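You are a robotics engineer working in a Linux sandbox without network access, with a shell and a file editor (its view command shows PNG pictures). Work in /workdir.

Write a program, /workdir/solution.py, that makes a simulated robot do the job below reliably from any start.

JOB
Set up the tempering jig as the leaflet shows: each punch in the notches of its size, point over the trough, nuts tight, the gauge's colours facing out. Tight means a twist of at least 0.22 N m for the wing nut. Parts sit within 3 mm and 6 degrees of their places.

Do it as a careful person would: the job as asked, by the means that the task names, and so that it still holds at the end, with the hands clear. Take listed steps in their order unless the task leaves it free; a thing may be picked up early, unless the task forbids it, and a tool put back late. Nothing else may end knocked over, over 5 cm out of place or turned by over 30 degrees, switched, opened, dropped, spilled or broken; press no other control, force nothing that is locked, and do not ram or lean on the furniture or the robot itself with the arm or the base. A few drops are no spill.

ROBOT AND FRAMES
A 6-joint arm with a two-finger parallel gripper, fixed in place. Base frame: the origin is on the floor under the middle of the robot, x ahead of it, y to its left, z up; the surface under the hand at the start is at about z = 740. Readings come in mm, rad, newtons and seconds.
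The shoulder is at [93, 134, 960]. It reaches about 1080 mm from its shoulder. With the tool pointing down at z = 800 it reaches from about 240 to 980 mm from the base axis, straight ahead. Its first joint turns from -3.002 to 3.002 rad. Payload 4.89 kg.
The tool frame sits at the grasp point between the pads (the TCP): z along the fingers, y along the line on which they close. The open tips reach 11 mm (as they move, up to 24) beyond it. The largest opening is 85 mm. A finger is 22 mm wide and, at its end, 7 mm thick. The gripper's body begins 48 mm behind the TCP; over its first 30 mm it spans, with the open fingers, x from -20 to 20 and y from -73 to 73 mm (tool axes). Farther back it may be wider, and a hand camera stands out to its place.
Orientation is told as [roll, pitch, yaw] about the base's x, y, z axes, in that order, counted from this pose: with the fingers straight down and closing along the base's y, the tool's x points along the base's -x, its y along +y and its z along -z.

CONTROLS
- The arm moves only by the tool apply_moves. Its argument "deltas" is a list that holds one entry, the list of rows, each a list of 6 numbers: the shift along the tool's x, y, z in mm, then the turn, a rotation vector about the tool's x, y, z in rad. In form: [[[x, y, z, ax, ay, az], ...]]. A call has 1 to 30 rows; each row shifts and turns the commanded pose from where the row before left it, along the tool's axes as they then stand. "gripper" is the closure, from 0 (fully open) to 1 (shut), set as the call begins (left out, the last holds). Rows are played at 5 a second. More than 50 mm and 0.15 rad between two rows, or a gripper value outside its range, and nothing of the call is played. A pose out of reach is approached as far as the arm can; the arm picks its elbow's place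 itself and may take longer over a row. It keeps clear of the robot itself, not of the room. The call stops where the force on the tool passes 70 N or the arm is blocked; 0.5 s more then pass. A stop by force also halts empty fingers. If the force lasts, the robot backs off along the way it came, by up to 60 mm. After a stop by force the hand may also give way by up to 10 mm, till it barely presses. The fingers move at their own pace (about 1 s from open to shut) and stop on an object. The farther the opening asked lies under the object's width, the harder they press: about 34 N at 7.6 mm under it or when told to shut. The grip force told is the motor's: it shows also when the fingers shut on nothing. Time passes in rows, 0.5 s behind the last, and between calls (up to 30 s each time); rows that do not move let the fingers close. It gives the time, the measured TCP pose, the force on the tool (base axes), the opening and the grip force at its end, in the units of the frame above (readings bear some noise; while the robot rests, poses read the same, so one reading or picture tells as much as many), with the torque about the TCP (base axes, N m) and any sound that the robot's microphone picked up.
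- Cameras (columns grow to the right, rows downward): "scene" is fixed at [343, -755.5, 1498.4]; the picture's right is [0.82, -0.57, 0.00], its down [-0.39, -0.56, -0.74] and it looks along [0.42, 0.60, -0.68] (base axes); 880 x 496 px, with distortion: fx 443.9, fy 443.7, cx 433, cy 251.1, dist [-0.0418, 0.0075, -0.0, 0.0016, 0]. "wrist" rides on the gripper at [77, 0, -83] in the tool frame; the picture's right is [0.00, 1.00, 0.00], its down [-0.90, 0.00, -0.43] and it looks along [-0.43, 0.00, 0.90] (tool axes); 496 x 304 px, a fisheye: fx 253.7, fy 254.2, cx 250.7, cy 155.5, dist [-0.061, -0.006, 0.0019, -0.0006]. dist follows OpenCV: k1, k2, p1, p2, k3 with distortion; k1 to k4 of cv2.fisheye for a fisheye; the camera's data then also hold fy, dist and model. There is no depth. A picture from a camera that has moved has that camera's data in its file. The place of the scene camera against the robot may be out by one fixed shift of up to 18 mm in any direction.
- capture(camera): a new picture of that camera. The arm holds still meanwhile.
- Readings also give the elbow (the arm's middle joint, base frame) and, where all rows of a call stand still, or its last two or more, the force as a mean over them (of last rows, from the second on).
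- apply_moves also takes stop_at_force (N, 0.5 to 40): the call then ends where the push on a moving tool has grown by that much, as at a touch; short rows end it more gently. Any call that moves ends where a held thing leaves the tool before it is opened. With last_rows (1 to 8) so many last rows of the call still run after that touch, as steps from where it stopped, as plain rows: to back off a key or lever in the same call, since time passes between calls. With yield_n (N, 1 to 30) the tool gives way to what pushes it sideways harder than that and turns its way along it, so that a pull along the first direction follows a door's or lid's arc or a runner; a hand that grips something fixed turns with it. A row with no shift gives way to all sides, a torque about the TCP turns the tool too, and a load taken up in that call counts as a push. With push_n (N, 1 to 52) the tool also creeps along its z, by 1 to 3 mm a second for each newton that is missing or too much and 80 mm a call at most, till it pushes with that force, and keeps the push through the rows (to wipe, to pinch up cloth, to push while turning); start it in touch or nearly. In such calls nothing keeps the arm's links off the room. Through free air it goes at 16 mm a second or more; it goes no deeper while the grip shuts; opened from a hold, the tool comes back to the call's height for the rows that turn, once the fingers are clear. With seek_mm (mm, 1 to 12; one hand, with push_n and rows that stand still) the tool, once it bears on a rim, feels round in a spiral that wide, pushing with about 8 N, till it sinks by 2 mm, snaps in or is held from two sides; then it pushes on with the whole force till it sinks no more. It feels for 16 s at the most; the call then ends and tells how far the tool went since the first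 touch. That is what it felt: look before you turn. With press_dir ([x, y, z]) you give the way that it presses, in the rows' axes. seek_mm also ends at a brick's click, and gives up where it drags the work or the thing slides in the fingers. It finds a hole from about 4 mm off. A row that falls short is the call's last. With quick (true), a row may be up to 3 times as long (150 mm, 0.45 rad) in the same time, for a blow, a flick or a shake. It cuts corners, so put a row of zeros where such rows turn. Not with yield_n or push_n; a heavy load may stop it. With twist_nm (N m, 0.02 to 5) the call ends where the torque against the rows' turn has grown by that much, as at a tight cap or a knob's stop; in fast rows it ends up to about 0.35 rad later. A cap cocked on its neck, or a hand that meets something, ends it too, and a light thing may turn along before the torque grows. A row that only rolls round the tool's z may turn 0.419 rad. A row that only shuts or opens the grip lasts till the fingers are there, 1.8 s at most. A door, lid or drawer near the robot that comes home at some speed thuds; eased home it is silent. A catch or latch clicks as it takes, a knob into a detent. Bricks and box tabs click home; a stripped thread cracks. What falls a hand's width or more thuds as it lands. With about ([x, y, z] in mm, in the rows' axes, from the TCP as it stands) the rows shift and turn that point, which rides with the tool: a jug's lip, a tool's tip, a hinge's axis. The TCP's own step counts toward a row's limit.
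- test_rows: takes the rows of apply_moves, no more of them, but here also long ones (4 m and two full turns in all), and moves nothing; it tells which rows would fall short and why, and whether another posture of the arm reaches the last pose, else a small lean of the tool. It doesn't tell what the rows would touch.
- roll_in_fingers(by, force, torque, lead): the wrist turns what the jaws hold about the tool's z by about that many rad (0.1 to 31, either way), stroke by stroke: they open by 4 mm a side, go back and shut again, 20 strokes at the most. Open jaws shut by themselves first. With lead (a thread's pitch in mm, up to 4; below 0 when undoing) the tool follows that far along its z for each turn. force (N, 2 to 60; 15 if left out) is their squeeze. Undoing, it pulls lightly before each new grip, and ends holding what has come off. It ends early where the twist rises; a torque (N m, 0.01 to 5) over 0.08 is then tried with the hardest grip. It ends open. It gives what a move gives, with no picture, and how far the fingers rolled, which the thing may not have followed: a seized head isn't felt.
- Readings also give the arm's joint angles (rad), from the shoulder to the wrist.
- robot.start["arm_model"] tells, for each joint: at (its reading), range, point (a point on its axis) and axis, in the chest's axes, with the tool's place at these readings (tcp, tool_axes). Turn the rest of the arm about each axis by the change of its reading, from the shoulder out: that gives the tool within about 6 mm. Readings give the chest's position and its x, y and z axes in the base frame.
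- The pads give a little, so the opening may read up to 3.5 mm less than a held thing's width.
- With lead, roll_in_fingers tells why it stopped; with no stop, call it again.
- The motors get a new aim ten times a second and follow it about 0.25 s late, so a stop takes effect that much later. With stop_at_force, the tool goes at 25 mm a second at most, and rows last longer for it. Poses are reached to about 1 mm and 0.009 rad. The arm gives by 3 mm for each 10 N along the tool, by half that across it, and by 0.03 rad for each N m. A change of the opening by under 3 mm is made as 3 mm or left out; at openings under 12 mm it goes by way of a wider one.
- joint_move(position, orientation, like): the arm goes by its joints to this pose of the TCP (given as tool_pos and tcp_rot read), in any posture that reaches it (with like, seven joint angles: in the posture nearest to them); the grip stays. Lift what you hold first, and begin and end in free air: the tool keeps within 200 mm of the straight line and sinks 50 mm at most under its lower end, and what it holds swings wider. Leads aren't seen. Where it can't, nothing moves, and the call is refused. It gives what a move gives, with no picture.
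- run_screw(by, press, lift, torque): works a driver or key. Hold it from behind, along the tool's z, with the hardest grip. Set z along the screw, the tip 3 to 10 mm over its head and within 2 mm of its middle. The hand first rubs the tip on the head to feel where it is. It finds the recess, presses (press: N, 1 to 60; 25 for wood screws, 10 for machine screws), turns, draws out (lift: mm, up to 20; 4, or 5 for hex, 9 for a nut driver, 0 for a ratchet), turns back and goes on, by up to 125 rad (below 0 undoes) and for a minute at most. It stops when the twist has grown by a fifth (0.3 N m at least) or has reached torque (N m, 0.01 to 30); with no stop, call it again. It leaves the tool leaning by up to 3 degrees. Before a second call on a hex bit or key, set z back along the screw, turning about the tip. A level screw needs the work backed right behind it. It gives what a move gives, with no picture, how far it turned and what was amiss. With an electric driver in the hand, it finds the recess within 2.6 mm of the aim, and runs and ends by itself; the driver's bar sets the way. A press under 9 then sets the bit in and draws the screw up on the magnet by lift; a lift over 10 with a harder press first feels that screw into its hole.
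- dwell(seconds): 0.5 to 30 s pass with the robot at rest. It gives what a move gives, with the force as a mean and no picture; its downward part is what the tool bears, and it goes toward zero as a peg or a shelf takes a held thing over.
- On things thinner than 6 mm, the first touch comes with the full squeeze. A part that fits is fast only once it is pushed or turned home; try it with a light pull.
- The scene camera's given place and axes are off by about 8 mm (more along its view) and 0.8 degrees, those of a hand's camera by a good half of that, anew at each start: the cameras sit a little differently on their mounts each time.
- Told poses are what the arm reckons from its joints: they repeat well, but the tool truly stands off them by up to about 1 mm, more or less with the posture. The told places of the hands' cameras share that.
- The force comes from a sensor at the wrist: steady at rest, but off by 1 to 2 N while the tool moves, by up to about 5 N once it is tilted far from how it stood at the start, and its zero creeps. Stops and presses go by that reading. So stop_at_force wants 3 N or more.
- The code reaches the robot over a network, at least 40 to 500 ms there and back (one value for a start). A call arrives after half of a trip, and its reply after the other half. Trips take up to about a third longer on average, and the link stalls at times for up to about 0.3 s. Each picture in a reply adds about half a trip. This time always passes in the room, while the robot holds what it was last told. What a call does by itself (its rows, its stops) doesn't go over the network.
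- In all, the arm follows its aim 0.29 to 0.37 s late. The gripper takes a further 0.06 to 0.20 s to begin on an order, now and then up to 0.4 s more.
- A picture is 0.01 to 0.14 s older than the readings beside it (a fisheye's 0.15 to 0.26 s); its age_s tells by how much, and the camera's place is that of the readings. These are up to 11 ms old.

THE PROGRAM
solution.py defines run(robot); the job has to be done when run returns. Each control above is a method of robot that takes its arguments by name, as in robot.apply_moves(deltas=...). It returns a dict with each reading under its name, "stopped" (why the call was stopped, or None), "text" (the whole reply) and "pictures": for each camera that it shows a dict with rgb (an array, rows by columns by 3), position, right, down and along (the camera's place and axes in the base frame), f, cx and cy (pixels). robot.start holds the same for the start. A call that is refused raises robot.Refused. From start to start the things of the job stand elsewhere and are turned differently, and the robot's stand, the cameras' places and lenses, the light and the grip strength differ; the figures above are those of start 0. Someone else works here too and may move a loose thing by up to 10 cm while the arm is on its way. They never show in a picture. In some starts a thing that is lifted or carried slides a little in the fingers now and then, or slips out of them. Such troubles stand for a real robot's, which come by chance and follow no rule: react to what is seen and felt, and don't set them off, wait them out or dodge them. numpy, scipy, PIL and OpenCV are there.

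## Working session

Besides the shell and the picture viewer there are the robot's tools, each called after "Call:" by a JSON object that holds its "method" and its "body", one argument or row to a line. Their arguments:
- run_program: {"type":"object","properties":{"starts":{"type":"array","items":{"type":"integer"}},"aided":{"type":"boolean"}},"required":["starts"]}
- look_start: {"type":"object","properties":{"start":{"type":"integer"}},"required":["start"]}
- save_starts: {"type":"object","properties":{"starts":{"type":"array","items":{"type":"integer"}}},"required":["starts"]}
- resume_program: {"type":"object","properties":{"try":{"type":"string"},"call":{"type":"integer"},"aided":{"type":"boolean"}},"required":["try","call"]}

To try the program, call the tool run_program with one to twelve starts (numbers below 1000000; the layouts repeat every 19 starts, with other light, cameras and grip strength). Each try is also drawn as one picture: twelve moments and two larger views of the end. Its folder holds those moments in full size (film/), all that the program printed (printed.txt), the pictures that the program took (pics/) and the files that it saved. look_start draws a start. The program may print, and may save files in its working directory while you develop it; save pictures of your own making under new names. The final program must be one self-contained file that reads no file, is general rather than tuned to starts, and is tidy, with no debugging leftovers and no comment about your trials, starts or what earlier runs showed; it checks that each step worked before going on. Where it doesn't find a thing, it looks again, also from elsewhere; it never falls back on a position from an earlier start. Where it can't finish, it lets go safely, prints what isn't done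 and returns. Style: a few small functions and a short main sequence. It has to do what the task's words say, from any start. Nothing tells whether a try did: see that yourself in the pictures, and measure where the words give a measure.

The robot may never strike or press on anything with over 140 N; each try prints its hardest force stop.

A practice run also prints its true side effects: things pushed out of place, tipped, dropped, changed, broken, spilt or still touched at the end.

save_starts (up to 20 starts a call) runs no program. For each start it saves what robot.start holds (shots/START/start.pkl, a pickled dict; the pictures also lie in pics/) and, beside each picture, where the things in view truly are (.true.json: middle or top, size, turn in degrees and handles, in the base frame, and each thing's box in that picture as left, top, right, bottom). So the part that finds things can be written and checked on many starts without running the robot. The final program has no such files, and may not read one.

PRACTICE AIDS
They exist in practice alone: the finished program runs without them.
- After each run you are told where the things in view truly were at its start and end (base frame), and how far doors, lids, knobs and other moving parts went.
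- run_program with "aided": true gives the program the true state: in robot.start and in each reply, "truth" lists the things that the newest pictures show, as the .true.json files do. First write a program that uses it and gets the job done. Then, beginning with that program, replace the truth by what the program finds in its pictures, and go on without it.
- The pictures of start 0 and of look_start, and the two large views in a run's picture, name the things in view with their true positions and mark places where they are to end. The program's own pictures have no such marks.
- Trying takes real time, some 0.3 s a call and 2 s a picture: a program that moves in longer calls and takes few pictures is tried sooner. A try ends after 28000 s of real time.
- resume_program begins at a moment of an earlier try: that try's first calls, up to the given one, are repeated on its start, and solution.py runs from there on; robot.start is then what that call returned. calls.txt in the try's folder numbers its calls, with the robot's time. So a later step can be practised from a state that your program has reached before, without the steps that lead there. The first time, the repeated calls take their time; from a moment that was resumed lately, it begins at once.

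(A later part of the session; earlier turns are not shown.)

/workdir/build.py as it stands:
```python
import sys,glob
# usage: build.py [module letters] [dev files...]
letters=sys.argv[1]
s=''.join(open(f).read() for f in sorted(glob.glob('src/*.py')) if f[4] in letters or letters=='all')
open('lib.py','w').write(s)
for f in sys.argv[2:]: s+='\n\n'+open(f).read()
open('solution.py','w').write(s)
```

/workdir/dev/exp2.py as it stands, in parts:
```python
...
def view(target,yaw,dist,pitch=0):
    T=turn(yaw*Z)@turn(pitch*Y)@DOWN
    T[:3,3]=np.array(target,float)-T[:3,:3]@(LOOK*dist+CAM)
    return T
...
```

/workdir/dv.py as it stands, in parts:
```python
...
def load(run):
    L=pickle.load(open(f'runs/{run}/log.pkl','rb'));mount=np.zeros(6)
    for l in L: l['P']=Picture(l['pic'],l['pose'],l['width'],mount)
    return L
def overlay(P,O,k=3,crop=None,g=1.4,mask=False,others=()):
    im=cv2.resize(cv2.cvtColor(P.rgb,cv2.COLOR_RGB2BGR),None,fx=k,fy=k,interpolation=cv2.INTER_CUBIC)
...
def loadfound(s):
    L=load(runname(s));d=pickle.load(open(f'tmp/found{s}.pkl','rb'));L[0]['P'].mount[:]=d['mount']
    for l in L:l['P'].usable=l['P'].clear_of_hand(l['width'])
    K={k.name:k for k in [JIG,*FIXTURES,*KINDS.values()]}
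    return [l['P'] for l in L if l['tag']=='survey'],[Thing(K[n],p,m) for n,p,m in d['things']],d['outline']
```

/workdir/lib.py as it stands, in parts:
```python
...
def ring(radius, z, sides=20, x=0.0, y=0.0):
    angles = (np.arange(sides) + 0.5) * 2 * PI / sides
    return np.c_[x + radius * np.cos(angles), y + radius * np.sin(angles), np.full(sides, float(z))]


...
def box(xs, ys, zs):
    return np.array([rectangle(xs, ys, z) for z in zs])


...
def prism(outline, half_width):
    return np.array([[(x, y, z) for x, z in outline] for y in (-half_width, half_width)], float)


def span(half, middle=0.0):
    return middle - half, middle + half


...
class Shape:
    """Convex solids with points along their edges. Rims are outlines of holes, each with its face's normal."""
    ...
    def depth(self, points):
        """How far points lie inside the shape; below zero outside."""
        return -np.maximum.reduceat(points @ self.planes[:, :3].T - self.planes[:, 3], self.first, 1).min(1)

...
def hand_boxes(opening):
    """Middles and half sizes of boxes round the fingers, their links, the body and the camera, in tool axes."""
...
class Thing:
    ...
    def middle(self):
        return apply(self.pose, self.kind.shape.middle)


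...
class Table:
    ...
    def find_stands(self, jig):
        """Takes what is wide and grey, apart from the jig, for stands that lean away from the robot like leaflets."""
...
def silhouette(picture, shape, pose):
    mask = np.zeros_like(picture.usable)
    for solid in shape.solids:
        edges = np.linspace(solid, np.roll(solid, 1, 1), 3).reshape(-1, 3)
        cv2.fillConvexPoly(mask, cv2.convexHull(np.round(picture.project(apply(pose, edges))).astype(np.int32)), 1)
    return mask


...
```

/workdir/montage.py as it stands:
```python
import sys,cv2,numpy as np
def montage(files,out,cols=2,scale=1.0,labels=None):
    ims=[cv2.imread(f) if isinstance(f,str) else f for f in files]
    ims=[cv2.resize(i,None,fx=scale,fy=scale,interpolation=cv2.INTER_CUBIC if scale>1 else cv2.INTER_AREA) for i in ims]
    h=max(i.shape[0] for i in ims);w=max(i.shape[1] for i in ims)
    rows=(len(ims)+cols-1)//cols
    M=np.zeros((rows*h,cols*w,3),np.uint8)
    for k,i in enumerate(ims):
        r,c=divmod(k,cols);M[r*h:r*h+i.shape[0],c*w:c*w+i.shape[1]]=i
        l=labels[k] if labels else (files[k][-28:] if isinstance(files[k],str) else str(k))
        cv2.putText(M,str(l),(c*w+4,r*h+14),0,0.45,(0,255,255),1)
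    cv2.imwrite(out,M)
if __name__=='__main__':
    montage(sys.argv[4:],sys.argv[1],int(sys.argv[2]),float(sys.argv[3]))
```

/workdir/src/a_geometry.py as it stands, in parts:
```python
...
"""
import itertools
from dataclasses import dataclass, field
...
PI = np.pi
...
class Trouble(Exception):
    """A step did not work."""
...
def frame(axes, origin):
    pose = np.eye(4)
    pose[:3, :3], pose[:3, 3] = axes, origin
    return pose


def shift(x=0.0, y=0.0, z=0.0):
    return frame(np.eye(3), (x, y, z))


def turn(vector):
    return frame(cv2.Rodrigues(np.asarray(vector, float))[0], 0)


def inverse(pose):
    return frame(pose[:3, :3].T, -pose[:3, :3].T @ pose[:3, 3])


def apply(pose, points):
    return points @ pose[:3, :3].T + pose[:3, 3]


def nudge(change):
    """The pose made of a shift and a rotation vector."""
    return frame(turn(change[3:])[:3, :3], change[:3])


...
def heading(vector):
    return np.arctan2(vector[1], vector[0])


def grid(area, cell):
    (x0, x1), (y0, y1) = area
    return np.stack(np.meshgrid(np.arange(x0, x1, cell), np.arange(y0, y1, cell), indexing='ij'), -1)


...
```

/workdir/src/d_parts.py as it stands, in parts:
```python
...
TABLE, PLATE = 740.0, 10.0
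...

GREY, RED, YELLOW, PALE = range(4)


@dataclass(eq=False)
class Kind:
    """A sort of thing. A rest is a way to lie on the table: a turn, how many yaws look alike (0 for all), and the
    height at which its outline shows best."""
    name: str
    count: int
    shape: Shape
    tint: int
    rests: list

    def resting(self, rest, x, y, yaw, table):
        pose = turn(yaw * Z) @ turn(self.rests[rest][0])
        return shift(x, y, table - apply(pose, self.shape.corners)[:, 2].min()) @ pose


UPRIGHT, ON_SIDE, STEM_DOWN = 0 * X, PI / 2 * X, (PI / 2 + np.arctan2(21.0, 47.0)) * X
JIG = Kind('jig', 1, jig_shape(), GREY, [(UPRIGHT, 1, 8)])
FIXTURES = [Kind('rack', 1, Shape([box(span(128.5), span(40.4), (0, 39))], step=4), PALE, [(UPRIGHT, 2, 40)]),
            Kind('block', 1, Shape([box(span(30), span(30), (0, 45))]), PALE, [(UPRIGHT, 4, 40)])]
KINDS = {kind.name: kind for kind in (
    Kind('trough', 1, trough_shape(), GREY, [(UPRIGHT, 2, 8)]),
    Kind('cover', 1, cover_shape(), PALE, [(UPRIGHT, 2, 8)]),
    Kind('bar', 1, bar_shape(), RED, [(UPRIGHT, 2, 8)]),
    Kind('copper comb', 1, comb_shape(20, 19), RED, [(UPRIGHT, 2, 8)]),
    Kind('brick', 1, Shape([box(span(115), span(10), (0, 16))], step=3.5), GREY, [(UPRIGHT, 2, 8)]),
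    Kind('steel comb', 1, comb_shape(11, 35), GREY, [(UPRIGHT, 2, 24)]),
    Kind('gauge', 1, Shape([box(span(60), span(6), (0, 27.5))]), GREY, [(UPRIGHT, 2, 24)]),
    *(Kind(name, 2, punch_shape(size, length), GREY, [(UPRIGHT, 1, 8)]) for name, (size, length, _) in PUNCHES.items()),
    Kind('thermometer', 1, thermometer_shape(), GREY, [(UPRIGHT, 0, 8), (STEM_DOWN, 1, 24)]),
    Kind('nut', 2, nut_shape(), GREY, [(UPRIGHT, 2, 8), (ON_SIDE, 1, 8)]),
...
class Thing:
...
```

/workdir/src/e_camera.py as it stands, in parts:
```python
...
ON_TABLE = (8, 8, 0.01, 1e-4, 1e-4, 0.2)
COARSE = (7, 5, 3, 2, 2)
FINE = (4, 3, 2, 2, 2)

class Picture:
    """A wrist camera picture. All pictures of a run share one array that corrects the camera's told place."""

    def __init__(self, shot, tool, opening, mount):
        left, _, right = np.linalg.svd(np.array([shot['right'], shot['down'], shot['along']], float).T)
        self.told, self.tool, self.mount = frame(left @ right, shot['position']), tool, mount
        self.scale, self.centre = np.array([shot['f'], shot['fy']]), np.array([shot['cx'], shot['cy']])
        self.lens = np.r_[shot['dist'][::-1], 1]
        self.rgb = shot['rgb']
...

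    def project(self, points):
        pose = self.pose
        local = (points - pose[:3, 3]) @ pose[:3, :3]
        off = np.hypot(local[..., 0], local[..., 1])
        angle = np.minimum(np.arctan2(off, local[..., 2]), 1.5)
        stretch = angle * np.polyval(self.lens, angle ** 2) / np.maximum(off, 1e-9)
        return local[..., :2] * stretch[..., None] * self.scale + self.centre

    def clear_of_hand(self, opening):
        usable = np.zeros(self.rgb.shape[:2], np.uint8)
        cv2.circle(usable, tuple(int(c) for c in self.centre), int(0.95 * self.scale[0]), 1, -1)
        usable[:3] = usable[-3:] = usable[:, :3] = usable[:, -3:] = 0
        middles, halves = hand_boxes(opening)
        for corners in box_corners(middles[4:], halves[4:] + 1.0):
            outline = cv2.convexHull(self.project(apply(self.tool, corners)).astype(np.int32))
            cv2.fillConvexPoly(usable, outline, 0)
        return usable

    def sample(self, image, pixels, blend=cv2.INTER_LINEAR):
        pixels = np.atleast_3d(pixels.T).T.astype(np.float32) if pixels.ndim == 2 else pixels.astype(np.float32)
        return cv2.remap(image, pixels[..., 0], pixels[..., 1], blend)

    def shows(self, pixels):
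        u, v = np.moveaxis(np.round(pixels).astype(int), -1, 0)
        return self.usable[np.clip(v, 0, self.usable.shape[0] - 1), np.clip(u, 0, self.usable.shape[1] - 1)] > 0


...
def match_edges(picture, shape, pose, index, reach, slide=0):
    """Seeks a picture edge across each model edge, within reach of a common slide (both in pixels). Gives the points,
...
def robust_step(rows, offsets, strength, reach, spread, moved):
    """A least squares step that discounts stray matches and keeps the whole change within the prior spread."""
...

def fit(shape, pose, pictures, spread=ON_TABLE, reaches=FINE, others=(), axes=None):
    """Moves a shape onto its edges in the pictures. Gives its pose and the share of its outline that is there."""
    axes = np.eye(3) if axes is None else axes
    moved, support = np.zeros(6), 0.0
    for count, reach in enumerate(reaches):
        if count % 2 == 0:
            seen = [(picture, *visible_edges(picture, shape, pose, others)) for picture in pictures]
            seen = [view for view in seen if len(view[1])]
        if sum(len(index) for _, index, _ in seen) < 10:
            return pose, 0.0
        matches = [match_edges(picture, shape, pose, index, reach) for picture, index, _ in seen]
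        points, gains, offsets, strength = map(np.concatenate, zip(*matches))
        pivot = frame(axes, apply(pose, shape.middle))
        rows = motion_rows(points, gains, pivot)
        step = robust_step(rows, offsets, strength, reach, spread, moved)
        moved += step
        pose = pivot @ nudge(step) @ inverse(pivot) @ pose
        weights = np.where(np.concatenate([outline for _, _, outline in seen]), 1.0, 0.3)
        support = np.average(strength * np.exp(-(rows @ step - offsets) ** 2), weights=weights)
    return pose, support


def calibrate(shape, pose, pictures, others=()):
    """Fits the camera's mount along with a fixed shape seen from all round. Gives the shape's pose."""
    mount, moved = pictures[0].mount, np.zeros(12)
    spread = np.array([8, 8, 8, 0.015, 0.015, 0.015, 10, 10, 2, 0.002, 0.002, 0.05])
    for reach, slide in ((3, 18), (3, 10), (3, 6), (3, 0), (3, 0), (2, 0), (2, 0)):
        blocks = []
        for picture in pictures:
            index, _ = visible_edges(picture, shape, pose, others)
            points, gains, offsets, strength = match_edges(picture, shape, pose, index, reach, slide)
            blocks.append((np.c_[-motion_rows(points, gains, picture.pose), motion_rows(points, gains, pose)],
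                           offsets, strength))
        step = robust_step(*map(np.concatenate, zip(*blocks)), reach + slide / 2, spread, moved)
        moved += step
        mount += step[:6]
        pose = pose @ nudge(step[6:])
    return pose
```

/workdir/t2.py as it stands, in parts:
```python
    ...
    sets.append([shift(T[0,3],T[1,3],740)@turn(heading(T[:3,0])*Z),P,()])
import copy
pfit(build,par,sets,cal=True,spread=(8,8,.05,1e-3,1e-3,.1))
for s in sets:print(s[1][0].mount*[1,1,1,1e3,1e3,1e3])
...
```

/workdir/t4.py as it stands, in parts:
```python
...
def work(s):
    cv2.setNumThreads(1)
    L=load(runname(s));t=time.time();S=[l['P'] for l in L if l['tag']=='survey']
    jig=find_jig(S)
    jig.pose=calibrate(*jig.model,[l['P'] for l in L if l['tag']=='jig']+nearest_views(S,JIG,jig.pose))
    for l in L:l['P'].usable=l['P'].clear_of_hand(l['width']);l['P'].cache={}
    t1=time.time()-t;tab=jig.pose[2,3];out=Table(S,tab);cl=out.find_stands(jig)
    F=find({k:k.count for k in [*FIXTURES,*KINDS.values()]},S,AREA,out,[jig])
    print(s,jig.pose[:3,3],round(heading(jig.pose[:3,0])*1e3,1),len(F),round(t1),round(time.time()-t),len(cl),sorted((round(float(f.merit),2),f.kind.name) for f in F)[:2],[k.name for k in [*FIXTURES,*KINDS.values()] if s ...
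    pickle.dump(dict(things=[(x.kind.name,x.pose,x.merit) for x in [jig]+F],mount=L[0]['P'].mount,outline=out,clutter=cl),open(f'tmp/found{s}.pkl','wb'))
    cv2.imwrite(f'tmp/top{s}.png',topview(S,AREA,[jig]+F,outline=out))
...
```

```bash
cd /workdir; export OMP_NUM_THREADS=1 OPENBLAS_NUM_THREADS=1; python - <<'EOF'
s=open('src/e_camera.py').read()
a=s.index("class Picture");b=s.index("    def project")
s=s[:a]+'''@dataclass
class Camera:
    """What is learnt about the wrist camera: a correction of its told place, and the colour it gives the table."""
    mount: np.ndarray = field(default_factory=lambda: np.zeros(6))
    wood: np.ndarray = None


class Picture:
    """A wrist camera picture, with a mask of the pixels that may be used."""

    def __init__(self, shot, tool, opening, camera):
        left, _, right = np.linalg.svd(np.array([shot['right'], shot['down'], shot['along']], float).T)
        self.told = frame(left @ right, shot['position'])
        self.tool, self.opening, self.camera = tool, opening, camera
        self.scale, self.centre = np.array([shot['f'], shot['fy']]), np.array([shot['cx'], shot['cy']])
        self.lens = np.r_[shot['dist'][::-1], 1]
        self.rgb = shot['rgb']
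        self.tones = cv2.GaussianBlur(np.sqrt(self.rgb.astype(np.float32) / 255), (0, 0), 0.6)
        self.usable = self.clear_of_hand()
        self.cache = {}

    @property
    def pose(self):
        return self.told @ nudge(self.camera.mount)

'''+s[b:]
s=s.replace("def clear_of_hand(self, opening):","def clear_of_hand(self):").replace("hand_boxes(opening)","hand_boxes(self.opening)")
s=s.replace('''    def sample(self''','''    def silhouette(self, shape, pose):
        mask = np.zeros_like(self.usable)
        for solid in shape.solids:
            edges = [np.linspace(solid, np.roll(solid, 1, axis), 2 + int(shape.radius / 40)) for axis in (0, 1)]
            pixels = self.project(apply(pose, np.reshape(edges, (-1, 3))))
            cv2.fillConvexPoly(mask, cv2.convexHull(np.round(pixels).astype(np.int32)), 1)
        return mask

    def without(self, things):
        """The same picture with the things masked out."""
        rest = copy.copy(self)
        for thing in things:
            if self.shows(self.project(apply(thing.pose, thing.kind.shape.points[::9]))).any():
                rest.usable = rest.usable & ~cv2.dilate(self.silhouette(*thing.model), np.ones((3, 3)))
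        return rest

    def sample(self''')
s=s.replace("pictures[0].mount","pictures[0].camera.mount")
s=s.replace("def fit(shape, pose, pictures, spread=ON_TABLE, reaches=FINE, others=(), axes=None):","def fit(shape, pose, pictures, spread=ON_TABLE, reaches=FINE, others=(), axes=None, slide=0):")
s=s.replace("matches = [match_edges(picture, shape, pose, index, reach) for picture, index, _ in seen]","matches = [match_edges(picture, shape, pose, index, reach, slide) for picture, index, _ in seen]")
s=s.replace('''        step = robust_step(rows, offsets, strength, reach, spread, moved)
        moved += step
        pose = pivot''','''        step = robust_step(rows, offsets, strength, reach + slide / 2, spread, moved)
        moved, slide = moved + step, 0
        pose = pivot''')
open('src/e_camera.py','w').write(s)
s=open('src/a_geometry.py').read()
s=s.replace("import itertools","import copy\nimport itertools")
open('src/a_geometry.py','w').write(s)
s=open('src/d_parts.py').read()
a=s.index("FIXTURES = ");b=s.index("KINDS = ")
s=s[:a]+'''LEAFLET = Kind('leaflet', 1, leaflet_shape(), GREY, [(UPRIGHT, 1, 8)])
RACK = Kind('rack', 1, Shape([box(span(128.5), span(40.4), (0, 39))], step=4), PALE, [(UPRIGHT, 2, 40)])
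PICKETS = Kind('pickets', 1, Shape([box(span(110), span(14), (39, 212))], step=6), GREY, [])
BLOCK = Kind('block', 1, Shape([box(span(30.2), span(30.2), (0, 45.4))]), PALE, [(UPRIGHT, 4, 40)])
FIXTURES = [LEAFLET, RACK, BLOCK]
'''+s[b:]
s=s.replace("GREY, RED, YELLOW","""def leaflet_shape():
    sheet = prism([(-85, 0), (44, 264), (46, 263), (-82.7, 0)], 210)
    return Shape([solid[..., [1, 0, 2]] for solid in (sheet, box((-82, 85), span(210), (0, 2)))], step=8)


GREY, RED, YELLOW""",1)
open('src/d_parts.py','w').write(s)
EOF
cat > src/f_finding.py <<'EOF'


# ---------------------------------------------------------------- finding things

AREA, CELL = ((180, 1140), (-900, 640)), 2.0


def ramp(values, low, high):
    return np.clip((values - low) / (high - low), 0, 1)


def colours(picture):
    """Per pixel, lightness, warmth and greenness on a log scale."""
    red, green, blue = cv2.split(np.log(cv2.GaussianBlur(picture.rgb.astype(np.float32), (0, 0), 0.8) + 6))
    return np.dstack([(red + green + blue) / 3, red - blue, green - (red + blue) / 2])


def commonest_wood(pictures):
    pixels = np.concatenate([colours(picture)[::4, ::4][picture.usable[::4, ::4] > 0] for picture in pictures])
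    pixels = pixels[pixels[:, 0] > np.median(pixels[:, 0]) - 0.3]
    return np.median(pixels[pixels[:, 1] > np.percentile(pixels[:, 1], 75) - 0.12], 0)


def tints(picture):
    """Per pixel, how much it is grey, red, yellow or pale wood, judged against the table round it."""
    if 'tints' not in picture.cache:
        colour, wood, usable = colours(picture), picture.camera.wood, picture.clear_of_hand()[::4, ::4]
        small = cv2.GaussianBlur(colour, (0, 0), 1.2)[::4, ::4]
        weight = usable * np.exp(-np.square((small - wood) / (0.9, 0.12, 0.05)).sum(2))
        for _ in range(4):
            total = cv2.GaussianBlur(np.dstack([small, 1 + 0 * weight]) * weight[..., None], (0, 0), 8)
            local = (total[..., :3] + 1e-3 * wood) / (total[..., 3:] + 1e-3)
            local = np.clip(local, wood - (2, 0.07, 0.03), wood + (2, 0.1, 0.03))
            change = small - local
            change[..., 0] = np.maximum(change[..., 0], -0.3 * change[..., 0])
            weight = usable * np.exp(-np.square(change / (0.2, 0.12, 0.04)).sum(2))
        light, warm, leaf = cv2.split(colour - cv2.resize(local, colour.shape[1::-1]).astype(np.float32))
        grey = ramp(-warm, 0.1, 0.25)
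        picture.cache['tints'] = np.dstack([
            grey, ramp(warm, 0.1, 0.3) * ramp(-leaf, 0.01, 0.06),
            np.maximum(ramp(leaf, 0.04, 0.1), ramp(light, 0.25, 0.5) * grey),
            ramp(light, 0.12, 0.3) * ramp(leaf, -0.06, -0.03)]).astype(np.float32)
    return picture.cache['tints']


def tint_map(pictures, area, height):
    """The pictures' tints laid onto a level plane and blended; near views count most."""
    places = grid(area, CELL)
    points = np.dstack([places, np.full(places.shape[:2], height)])
    total, weights = 0, 1e-4
    for picture in pictures:
        pixels = picture.project(points)
        weight = picture.shows(pixels) * (200 / np.linalg.norm(points - picture.pose[:3, 3], axis=2)) ** 6
        total, weights = total + picture.sample(tints(picture), pixels) * weight[..., None], weights + weight
    return (total / weights[..., None]).astype(np.float32)


class Table:
    """The table's height, and its outline round the largest stretch of bare wood."""

    def __init__(self, pictures, height):
        self.height = height
        labels, _ = ndimage.label(ndimage.binary_opening(tint_map(pictures, AREA, height)[..., GREY] < 0.25, iterations=4))
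        self.outline = ConvexHull(grid(AREA, CELL)[labels == 1 + np.bincount(labels.ravel())[1:].argmax()]).equations

    def bears(self, points, margin=0.0):
        return (points[..., :2] @ self.outline[:, :2].T + self.outline[:, 2]).max(-1) < -margin


def footprint(kind, pose):
    """A filter that answers to the kind's footprint with bare table round it."""
    solids = [apply(pose, solid.reshape(-1, 3))[:, :2] / CELL for solid in kind.shape.solids]
    half = np.ceil(np.max([abs(solid).max(0) for solid in solids], 0)).astype(int) + 6
    inside = np.zeros(4 * (2 * half + 1), np.uint8)
    for solid in solids:
        cv2.fillConvexPoly(inside, cv2.convexHull(np.round(4 * (solid + half) + 1.5).astype(np.int32)[:, ::-1]), 1)
    apart = cv2.distanceTransform(1 - inside, cv2.DIST_L2, 3) * CELL / 4
    border = (apart > 2) & (apart < 10)
    weights = (inside / inside.sum() - 0.8 * border / border.sum()).astype(np.float32)
    return cv2.resize(weights, None, fx=0.25, fy=0.25, interpolation=cv2.INTER_AREA) * 16


def guesses(kind, maps, area, table):
    """Poses at which the kind's footprint matches the tint maps best."""
    found, on_table = [], table.bears(grid(area, CELL), 10)
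    for rest, (_, alike, level) in enumerate(kind.rests):
        tint = maps[level][..., kind.tint] * on_table
        count = int(np.clip(PI * kind.shape.radius / 3, 24, 120) / alike) if alike else 1
        yaws = np.arange(count) * 2 * PI / max(alike, 1) / count
        best, index = np.full(tint.shape, -1.0, np.float32), np.zeros(tint.shape, np.uint8)
        for number, yaw in enumerate(yaws):
            match = cv2.filter2D(tint, -1, footprint(kind, kind.resting(rest, 0, 0, yaw, 0)))
            index[match > best] = number
            best = np.maximum(best, match)
        peaks = np.argwhere((best == ndimage.maximum_filter(best, 9)) & (best > 0.2) & on_table)
        turns = 1 if alike != 1 else 12 if kind.name == 'thermometer' else 2
        for i, j in sorted(peaks, key=lambda peak: -best[tuple(peak)])[:10]:
            found += [kind.resting(rest, area[0][0] + i * CELL, area[1][0] + j * CELL,
                                   yaws[index[i, j]] + 2 * PI * k / turns, table.height) for k in range(turns)]
    return found


def nearest_views(pictures, kind, pose, count=4):
    """The pictures that show a thing best."""
    points = apply(pose, kind.shape.points[::7])
    worth = [np.mean(picture.shows(picture.project(points)) / np.linalg.norm(points - picture.pose[:3, 3], axis=1) ** 2)
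             for picture in pictures]
    return [pictures[i] for i in np.argsort(worth)[::-1][:count] if worth[i] > 0.3 * max(worth)]


def tint_contrast(kind, pose, pictures):
    """How much more the kind's tint shows on a thing than just outside it."""
    inner, outer = [], []
    for picture in pictures:
        mask, tint = picture.silhouette(kind.shape, pose), tints(picture)[..., kind.tint]
        border = cv2.dilate(mask, np.ones((9, 9))) - cv2.dilate(mask, np.ones((3, 3)))
        inner.append(tint[mask & picture.usable > 0])
        outer.append(tint[border & picture.usable > 0])
    inner, outer = np.concatenate(inner), np.concatenate(outer)
    return inner.mean() - 0.7 * outer.mean() if len(inner) and len(outer) else 0.0


def judge(kind, pose, pictures, reaches=COARSE, slide=0):
    """Fits a kind to the pictures from a first guess and rates the result."""
    views = nearest_views(pictures, kind, pose)
    if not views:
        return Thing(kind, pose)
    rise, roll, pitch = {'nut': (0.3, 0.15, 0.03), 'thermometer': (3, 0.15, 0.15)}.get(kind.name, (0.3, 1e-4, 1e-4))
    axes = turn(heading(pose[:3, 2]) * Z)[:3, :3]
    pose, support = fit(kind.shape, pose, views, (8, 8, rise, roll, pitch, 0.3), reaches, (), axes, slide)
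    return Thing(kind, pose, support * np.sqrt(max(tint_contrast(kind, pose, views), 0)))


def polish(thing, pictures):
    """Fits again from guesses shifted along the thing, for as long as that helps."""
    while True:
        best = max((judge(thing.kind, thing.pose @ shift(share * thing.kind.shape.radius), pictures)
                    for share in (-0.15, -0.07, 0, 0.07, 0.15)), key=lambda other: other.merit)
        if best.merit < thing.merit + 0.02:
            return thing
        thing = best


def overlaps(first, second):
    if np.linalg.norm(first.middle - second.middle) > first.kind.shape.radius + second.kind.shape.radius:
        return False
    for a, b in ((first, second), (second, first)):
        points = np.r_[a.kind.shape.points[::3], [a.kind.shape.middle]]
        if np.mean(b.kind.shape.depth(apply(inverse(b.pose) @ a.pose, points)) > -1.5) > 0.12:
            return True
    return False


def find(wanted, pictures, area, table, known):
    """Finds up to the wanted number of each kind in an area of the table, apart from the things that are known."""
    found = []
    for stage in sorted({kind.stage for kind in wanted}):
        kinds, tried = [kind for kind in wanted if kind.stage == stage], []
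        views = [picture.without(known + found) for picture in pictures]
        maps = {level: tint_map(views, area, table.height + level) for level in {r[2] for k in kinds for r in k.rests}}
        for kind in kinds:
            first = sorted((judge(kind, pose, views) for pose in guesses(kind, maps, area, table)), key=lambda t: -t.merit)
            tried += [polish(thing, views) for thing in first[:4]] + first[4:]
        for thing in sorted(tried, key=lambda thing: -thing.merit):
            room = wanted[thing.kind] > sum(other.kind is thing.kind for other in found)
            if thing.merit > 0.25 and room and not any(overlaps(thing, other) for other in known + found):
                found += [thing] + [Thing(PICKETS, thing.pose, 1.0)] * (thing.kind is RACK)
    return found


def find_jig(pictures):
    """Finds the jig before the camera's mount is known, and corrects the mount roughly."""
    mount, tried = pictures[0].camera.mount, []
    for pose in guesses(JIG, {8: tint_map(pictures, AREA, TABLE + 8)}, AREA, Table(pictures, TABLE))[:6]:
        views = nearest_views(pictures, JIG, pose, 8)
        mount[:] = 0
        pose = calibrate(JIG.shape, pose, views)
        tried.append((judge(JIG, pose, views, FINE), mount.copy()))
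    if not tried or max(jig.merit for jig, _ in tried) < 0.25:
        raise Trouble('the jig is not in sight')
    jig, mount[:] = max(tried, key=lambda attempt: attempt[0].merit)
    return jig
EOF
python - <<'EOF'
s=open('/workdir/src/d_parts.py').read()
s=s.replace('''    rests: list

''','''    rests: list

    @property
    def stage(self):
        """Fixtures are sought first, then the parts from long to small."""
        return 0 if self in FIXTURES else 1 + (self.shape.radius < 100) + (self.shape.radius < 40)

''')
open('/workdir/src/d_parts.py','w').write(s)
s=open('/workdir/dv.py').read()
s=s.replace("mount=np.zeros(6)","mount=Camera()").replace("    return L\n","    mount.wood=commonest_wood([l['P'] for l in L[:16]])\n    return L\n",1).replace("L[0]['P'].mount","L[0]['P'].camera.mount").replace("clear_of_hand(l['width'])","clear_of_hand()").replace("[JIG,*FIXTURES","[JIG,PICKETS,*FIXTURES")
open('/workdir/dv.py','w').write(s)
s=open('/workdir/t4.py').read()
s=s.replace("L[0]['P'].mount","L[0]['P'].camera.mount").replace("clear_of_hand(l['width'])","clear_of_hand()").replace(";cl=out.find_stands(jig)","").replace(",len(cl)","").replace(",clutter=cl","").replace("jig.pose[:3,3],round(heading(jig.pose[:3,0])*1e3,1),","S[0].camera.wood,").replace("[:2],[k.name","[:3],[k.name")
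open('/workdir/t4.py','w').write(s)
EOF
python build.py all;  python t4.py "range(19)"
```

```text
1 [4.92 0.51 0.05] 24 7 42 [(0.49, 'trough'), (0.5, 'small punch'), (0.51, 'rack')] []
0 [4.75 0.5  0.07] 24 7 44 [(0.51, 'steel comb'), (0.53, 'rack'), (0.54, 'small punch')] []
2 [4.57 0.58 0.05] 24 7 41 [(0.44, 'rack'), (0.55, 'leaflet'), (0.58, 'medium punch')] []
3 [4.81 0.42 0.08] 24 6 42 [(0.51, 'rack'), (0.59, 'sleeve'), (0.64, 'block')] []
4 [4.73 0.61 0.09] 24 6 41 [(0.35, 'thermometer'), (0.56, 'rack'), (0.61, 'block')] []
5 [4.72 0.55 0.07] 24 6 39 [(0.49, 'large punch'), (0.51, 'rack'), (0.52, 'trough')] []
6 [4.65 0.54 0.05] 23 7 37 [(0.44, 'sleeve'), (0.46, 'medium punch'), (0.48, 'copper comb')] ['steel comb']
7 [4.66 0.47 0.07] 24 6 37 [(0.46, 'thermometer'), (0.48, 'small punch'), (0.56, 'rack')] []
9 [4.87 0.48 0.04] 24 6 37 [(0.49, 'rack'), (0.53, 'leaflet'), (0.56, 'large punch')] []
8 [4.63 0.47 0.04] 24 6 40 [(0.35, 'thermometer'), (0.41, 'sleeve'), (0.42, 'leaflet')] []
10 [5.06 0.51 0.05] 24 7 37 [(0.36, 'leaflet'), (0.41, 'large punch'), (0.48, 'copper comb')] []
11 [5.06 0.28 0.09] 24 6 37 [(0.46, 'sleeve'), (0.49, 'block'), (0.49, 'rack')] []
12 [4.61 0.43 0.05] 23 6 38 [(0.46, 'thermometer'), (0.51, 'large punch'), (0.53, 'rack')] ['steel comb']
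13 [4.56 0.41 0.07] 24 6 38 [(0.56, 'rack'), (0.57, 'large punch'), (0.62, 'leaflet')] []
14 [4.53 0.53 0.06] 24 6 41 [(0.51, 'sleeve'), (0.57, 'rack'), (0.61, 'large punch')] []
15 [4.74 0.54 0.09] 24 7 40 [(0.55, 'rack'), (0.61, 'thermometer'), (0.62, 'large punch')] []
16 [5.03 0.49 0.07] 24 6 38 [(0.34, 'thermometer'), (0.51, 'rack'), (0.64, 'block')] []
17 [4.69 0.26 0.06] 24 6 40 [(0.35, 'thermometer'), (0.49, 'gauge'), (0.55, 'rack')] []
18 [4.89 0.42 0.05] 24 6 37 [(0.51, 'thermometer'), (0.55, 'rack'), (0.61, 'leaflet')] []
```

```bash
cd /workdir; export OMP_NUM_THREADS=1 OPENBLAS_NUM_THREADS=1; cat >> dv.py <<'EOF'
import json
NAMES={'firebrick strip':'brick','quench trough':'trough','clamp bar':'bar','spacer sleeve':'sleeve','brass collar':'collar','heat cover':'cover','tempering jig base':'jig'}
def truths(s):
    out={}
    for f in glob.glob(f'shots/{s}/pics/*.true.json'):
        t=json.load(open(f))
        for x in (t if isinstance(t,list) else t['things']): out[(NAMES.get(x['name'],x['name'].replace('hardened ','')),*x['centre'][:2])]=x
    return out
def check(s,F):
    bad=[]
    for (n,x,y),t in truths(s).items():
        d=min([np.hypot(*(f.middle[:2]-(x,y))) for f in F if f.kind.name==n] or [999])
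        if d>3.5: bad.append((n,x,y,round(d)))
    return bad
EOF
cat > t8.py <<'EOF'
from dv import *
ims=[]
for s in range(19):
    S,F,T=loadfound(s);print(s,check(s,F))
    t=[f for f in F if f.kind.name=='thermometer'][0]
    for v in nearest_views(S,t.kind,t.pose,2): ims.append(overlay(v,[t.model],3,(t.middle,230,200)))
montage(ims,'tmp/a.png',8,1)
EOF
python t8.py
```

```text
0 []
1 []
2 []
3 [('collar', 814.0, -357.0, 218)]
4 []
5 []
6 [('steel comb', 706.0, 262.0, 999), ('large punch', 388.0, -376.0, 356)]
7 []
8 []
9 [('large punch', 850.0, -544.0, 4)]
10 [('small punch', 785.0, -447.0, 130), ('large punch', 563.0, -449.0, 195)]
11 []
12 [('steel comb', 645.0, 213.0, 999)]
13 []
14 []
15 []
16 []
17 []
18 []
```

View /workdir/tmp/a.png

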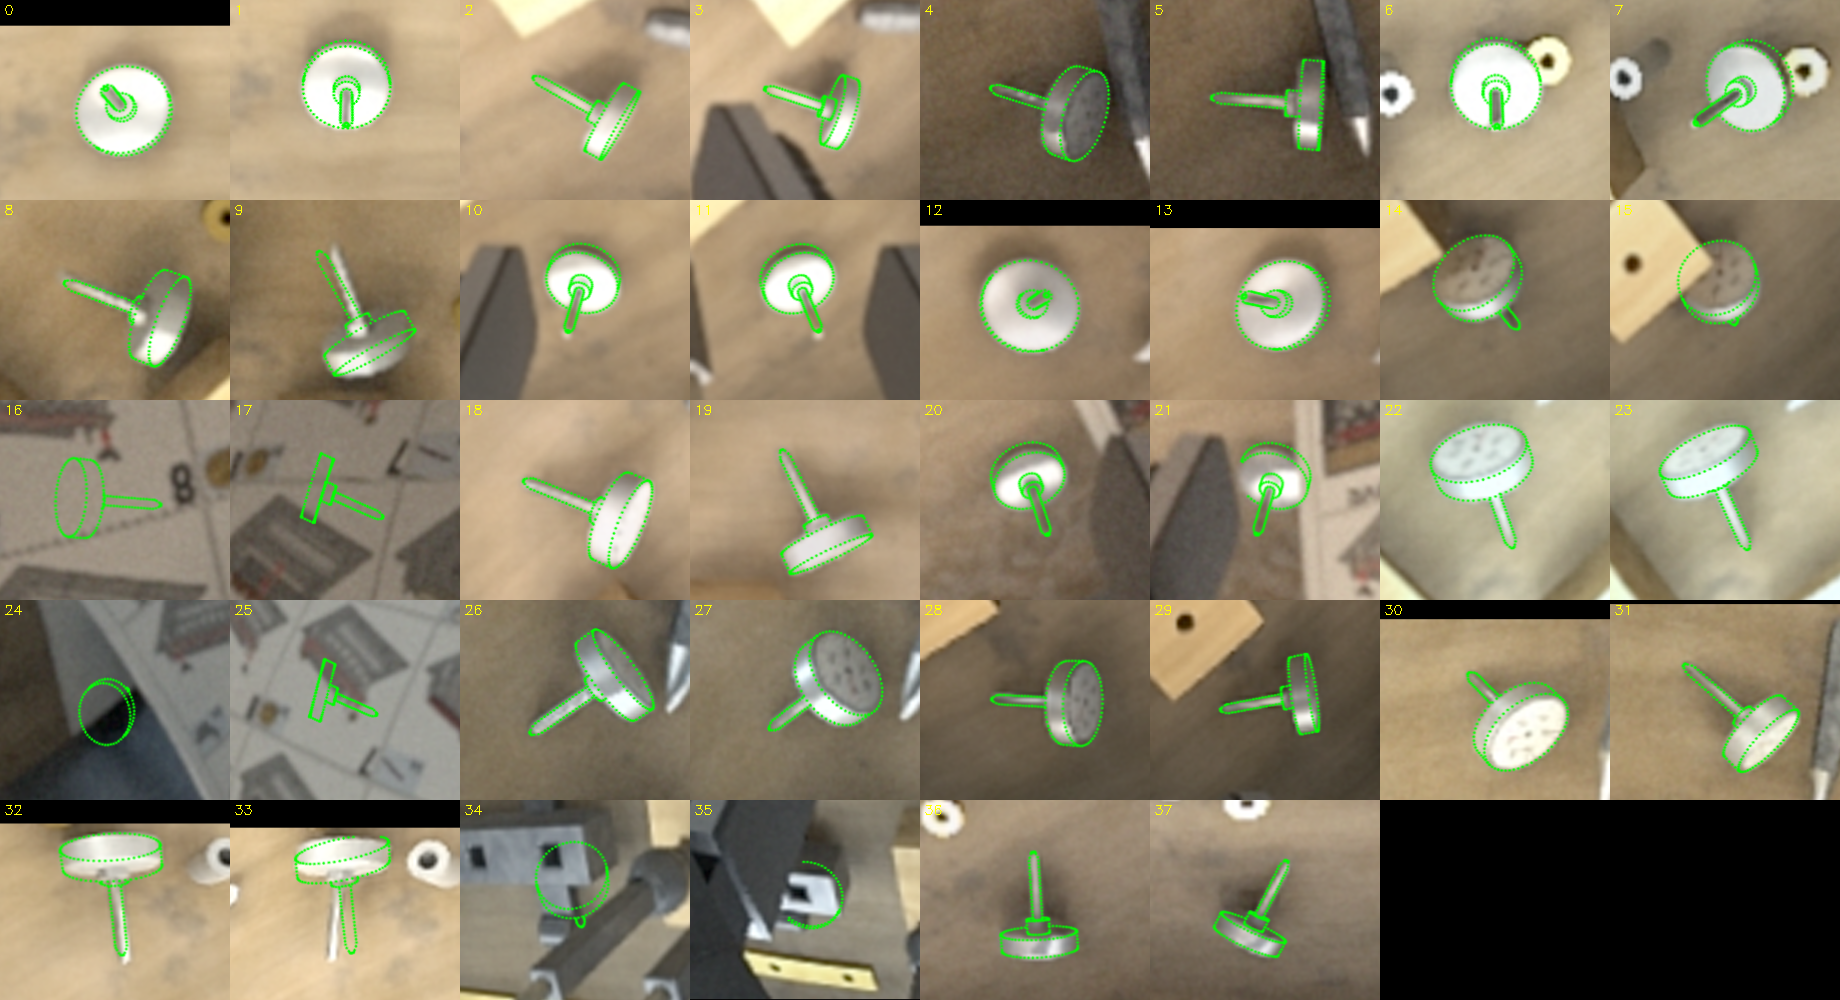

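```bash
cd /workdir; export OMP_NUM_THREADS=1 OPENBLAS_NUM_THREADS=1; python - <<'EOF'
s=open('src/d_parts.py').read()
s=s.replace("[(UPRIGHT, 0, 8), (STEM_DOWN, 1, 24)]","[(UPRIGHT, 0, 8), (ON_SIDE, 1, 24), (STEM_DOWN, 1, 24)]")
open('src/d_parts.py','w').write(s)
s=open('src/f_finding.py').read()
s=s.replace('''    def bears(self''','''    def narrow(self, centre, radius):
        """Leaves only the part of the table round a centre."""
        outward = ring(1, 0, 16)[:, :2]
        self.outline = np.r_[self.outline, np.c_[outward, -radius - outward @ centre[:2]]]

    def bears(self''')
s=s.replace('''        tint = maps[level][..., kind.tint] * on_table
''','''        tint = maps[level][..., kind.tint] * (on_table | (kind in FIXTURES))
''')
s=s.replace("key=lambda peak: -best[tuple(peak)])[:10]:","key=lambda peak: -best[tuple(peak)])[:8 if turns > 2 else 20]:")
s=s.replace('''    if not views:
        return Thing(kind, pose)
''','''    points = apply(pose, kind.shape.points[::7])
    if sum(view.shows(view.project(points)).mean() for view in views) < 0.3 * min(len(pictures), 3):
        return Thing(kind, pose)
''')
open('src/f_finding.py','w').write(s)
s=open('t4.py').read()
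s=s.replace("out=Table(S,tab)","out=Table(S,tab);out.narrow(jig.middle,660)").replace(",flush=True)",",check(s,[jig]+F),flush=True)").replace("S[0].camera.wood,","")
open('t4.py','w').write(s)
EOF
python build.py all;  python t4.py "range(19)";  python -c "
from dv import *
montage([cv2.imread(f'tmp/top{s}.png')[:,250:1150] for s in (3,8,10,12,16,17)],'tmp/a.png',3,0.72)"
```

```text
1 24 6 44 [(0.49, 'trough'), (0.5, 'small punch'), (0.51, 'rack')] [] []
0 24 6 45 [(0.51, 'steel comb'), (0.53, 'rack'), (0.54, 'small punch')] [] []
2 24 7 47 [(0.44, 'rack'), (0.55, 'leaflet'), (0.58, 'medium punch')] [] []
3 24 7 51 [(0.48, 'collar'), (0.51, 'rack'), (0.59, 'sleeve')] [] []
4 24 7 46 [(0.55, 'thermometer'), (0.56, 'rack'), (0.61, 'block')] [] []
5 24 6 44 [(0.49, 'large punch'), (0.51, 'rack'), (0.52, 'trough')] [] []
6 24 6 44 [(0.44, 'sleeve'), (0.46, 'medium punch'), (0.48, 'copper comb')] [] []
7 24 6 45 [(0.46, 'thermometer'), (0.48, 'small punch'), (0.56, 'rack')] [] []
8 24 6 47 [(0.41, 'sleeve'), (0.42, 'leaflet'), (0.47, 'large punch')] [] []
9 24 7 47 [(0.49, 'rack'), (0.53, 'leaflet'), (0.56, 'large punch')] [] [('large punch', 850.0, -544.0, 4)]
10 23 6 47 [(0.36, 'leaflet'), (0.48, 'copper comb'), (0.49, 'thermometer')] ['large punch'] [('small punch', 785.0, -447.0, 130), ('large punch', 563.0, -449.0, 195)]
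11 24 6 45 [(0.46, 'sleeve'), (0.49, 'block'), (0.49, 'rack')] [] []
12 24 6 43 [(0.44, 'thermometer'), (0.51, 'large punch'), (0.53, 'rack')] [] []
13 24 6 44 [(0.56, 'rack'), (0.57, 'large punch'), (0.62, 'leaflet')] [] []
14 24 6 47 [(0.51, 'sleeve'), (0.57, 'rack'), (0.61, 'large punch')] [] []
15 24 6 46 [(0.55, 'rack'), (0.61, 'thermometer'), (0.62, 'large punch')] [] []
17 24 7 48 [(0.34, 'thermometer'), (0.49, 'gauge'), (0.55, 'rack')] [] []
16 24 7 49 [(0.51, 'rack'), (0.63, 'thermometer'), (0.64, 'block')] [] []
18 24 6 44 [(0.52, 'thermometer'), (0.55, 'rack'), (0.61, 'leaflet')] [] []
```

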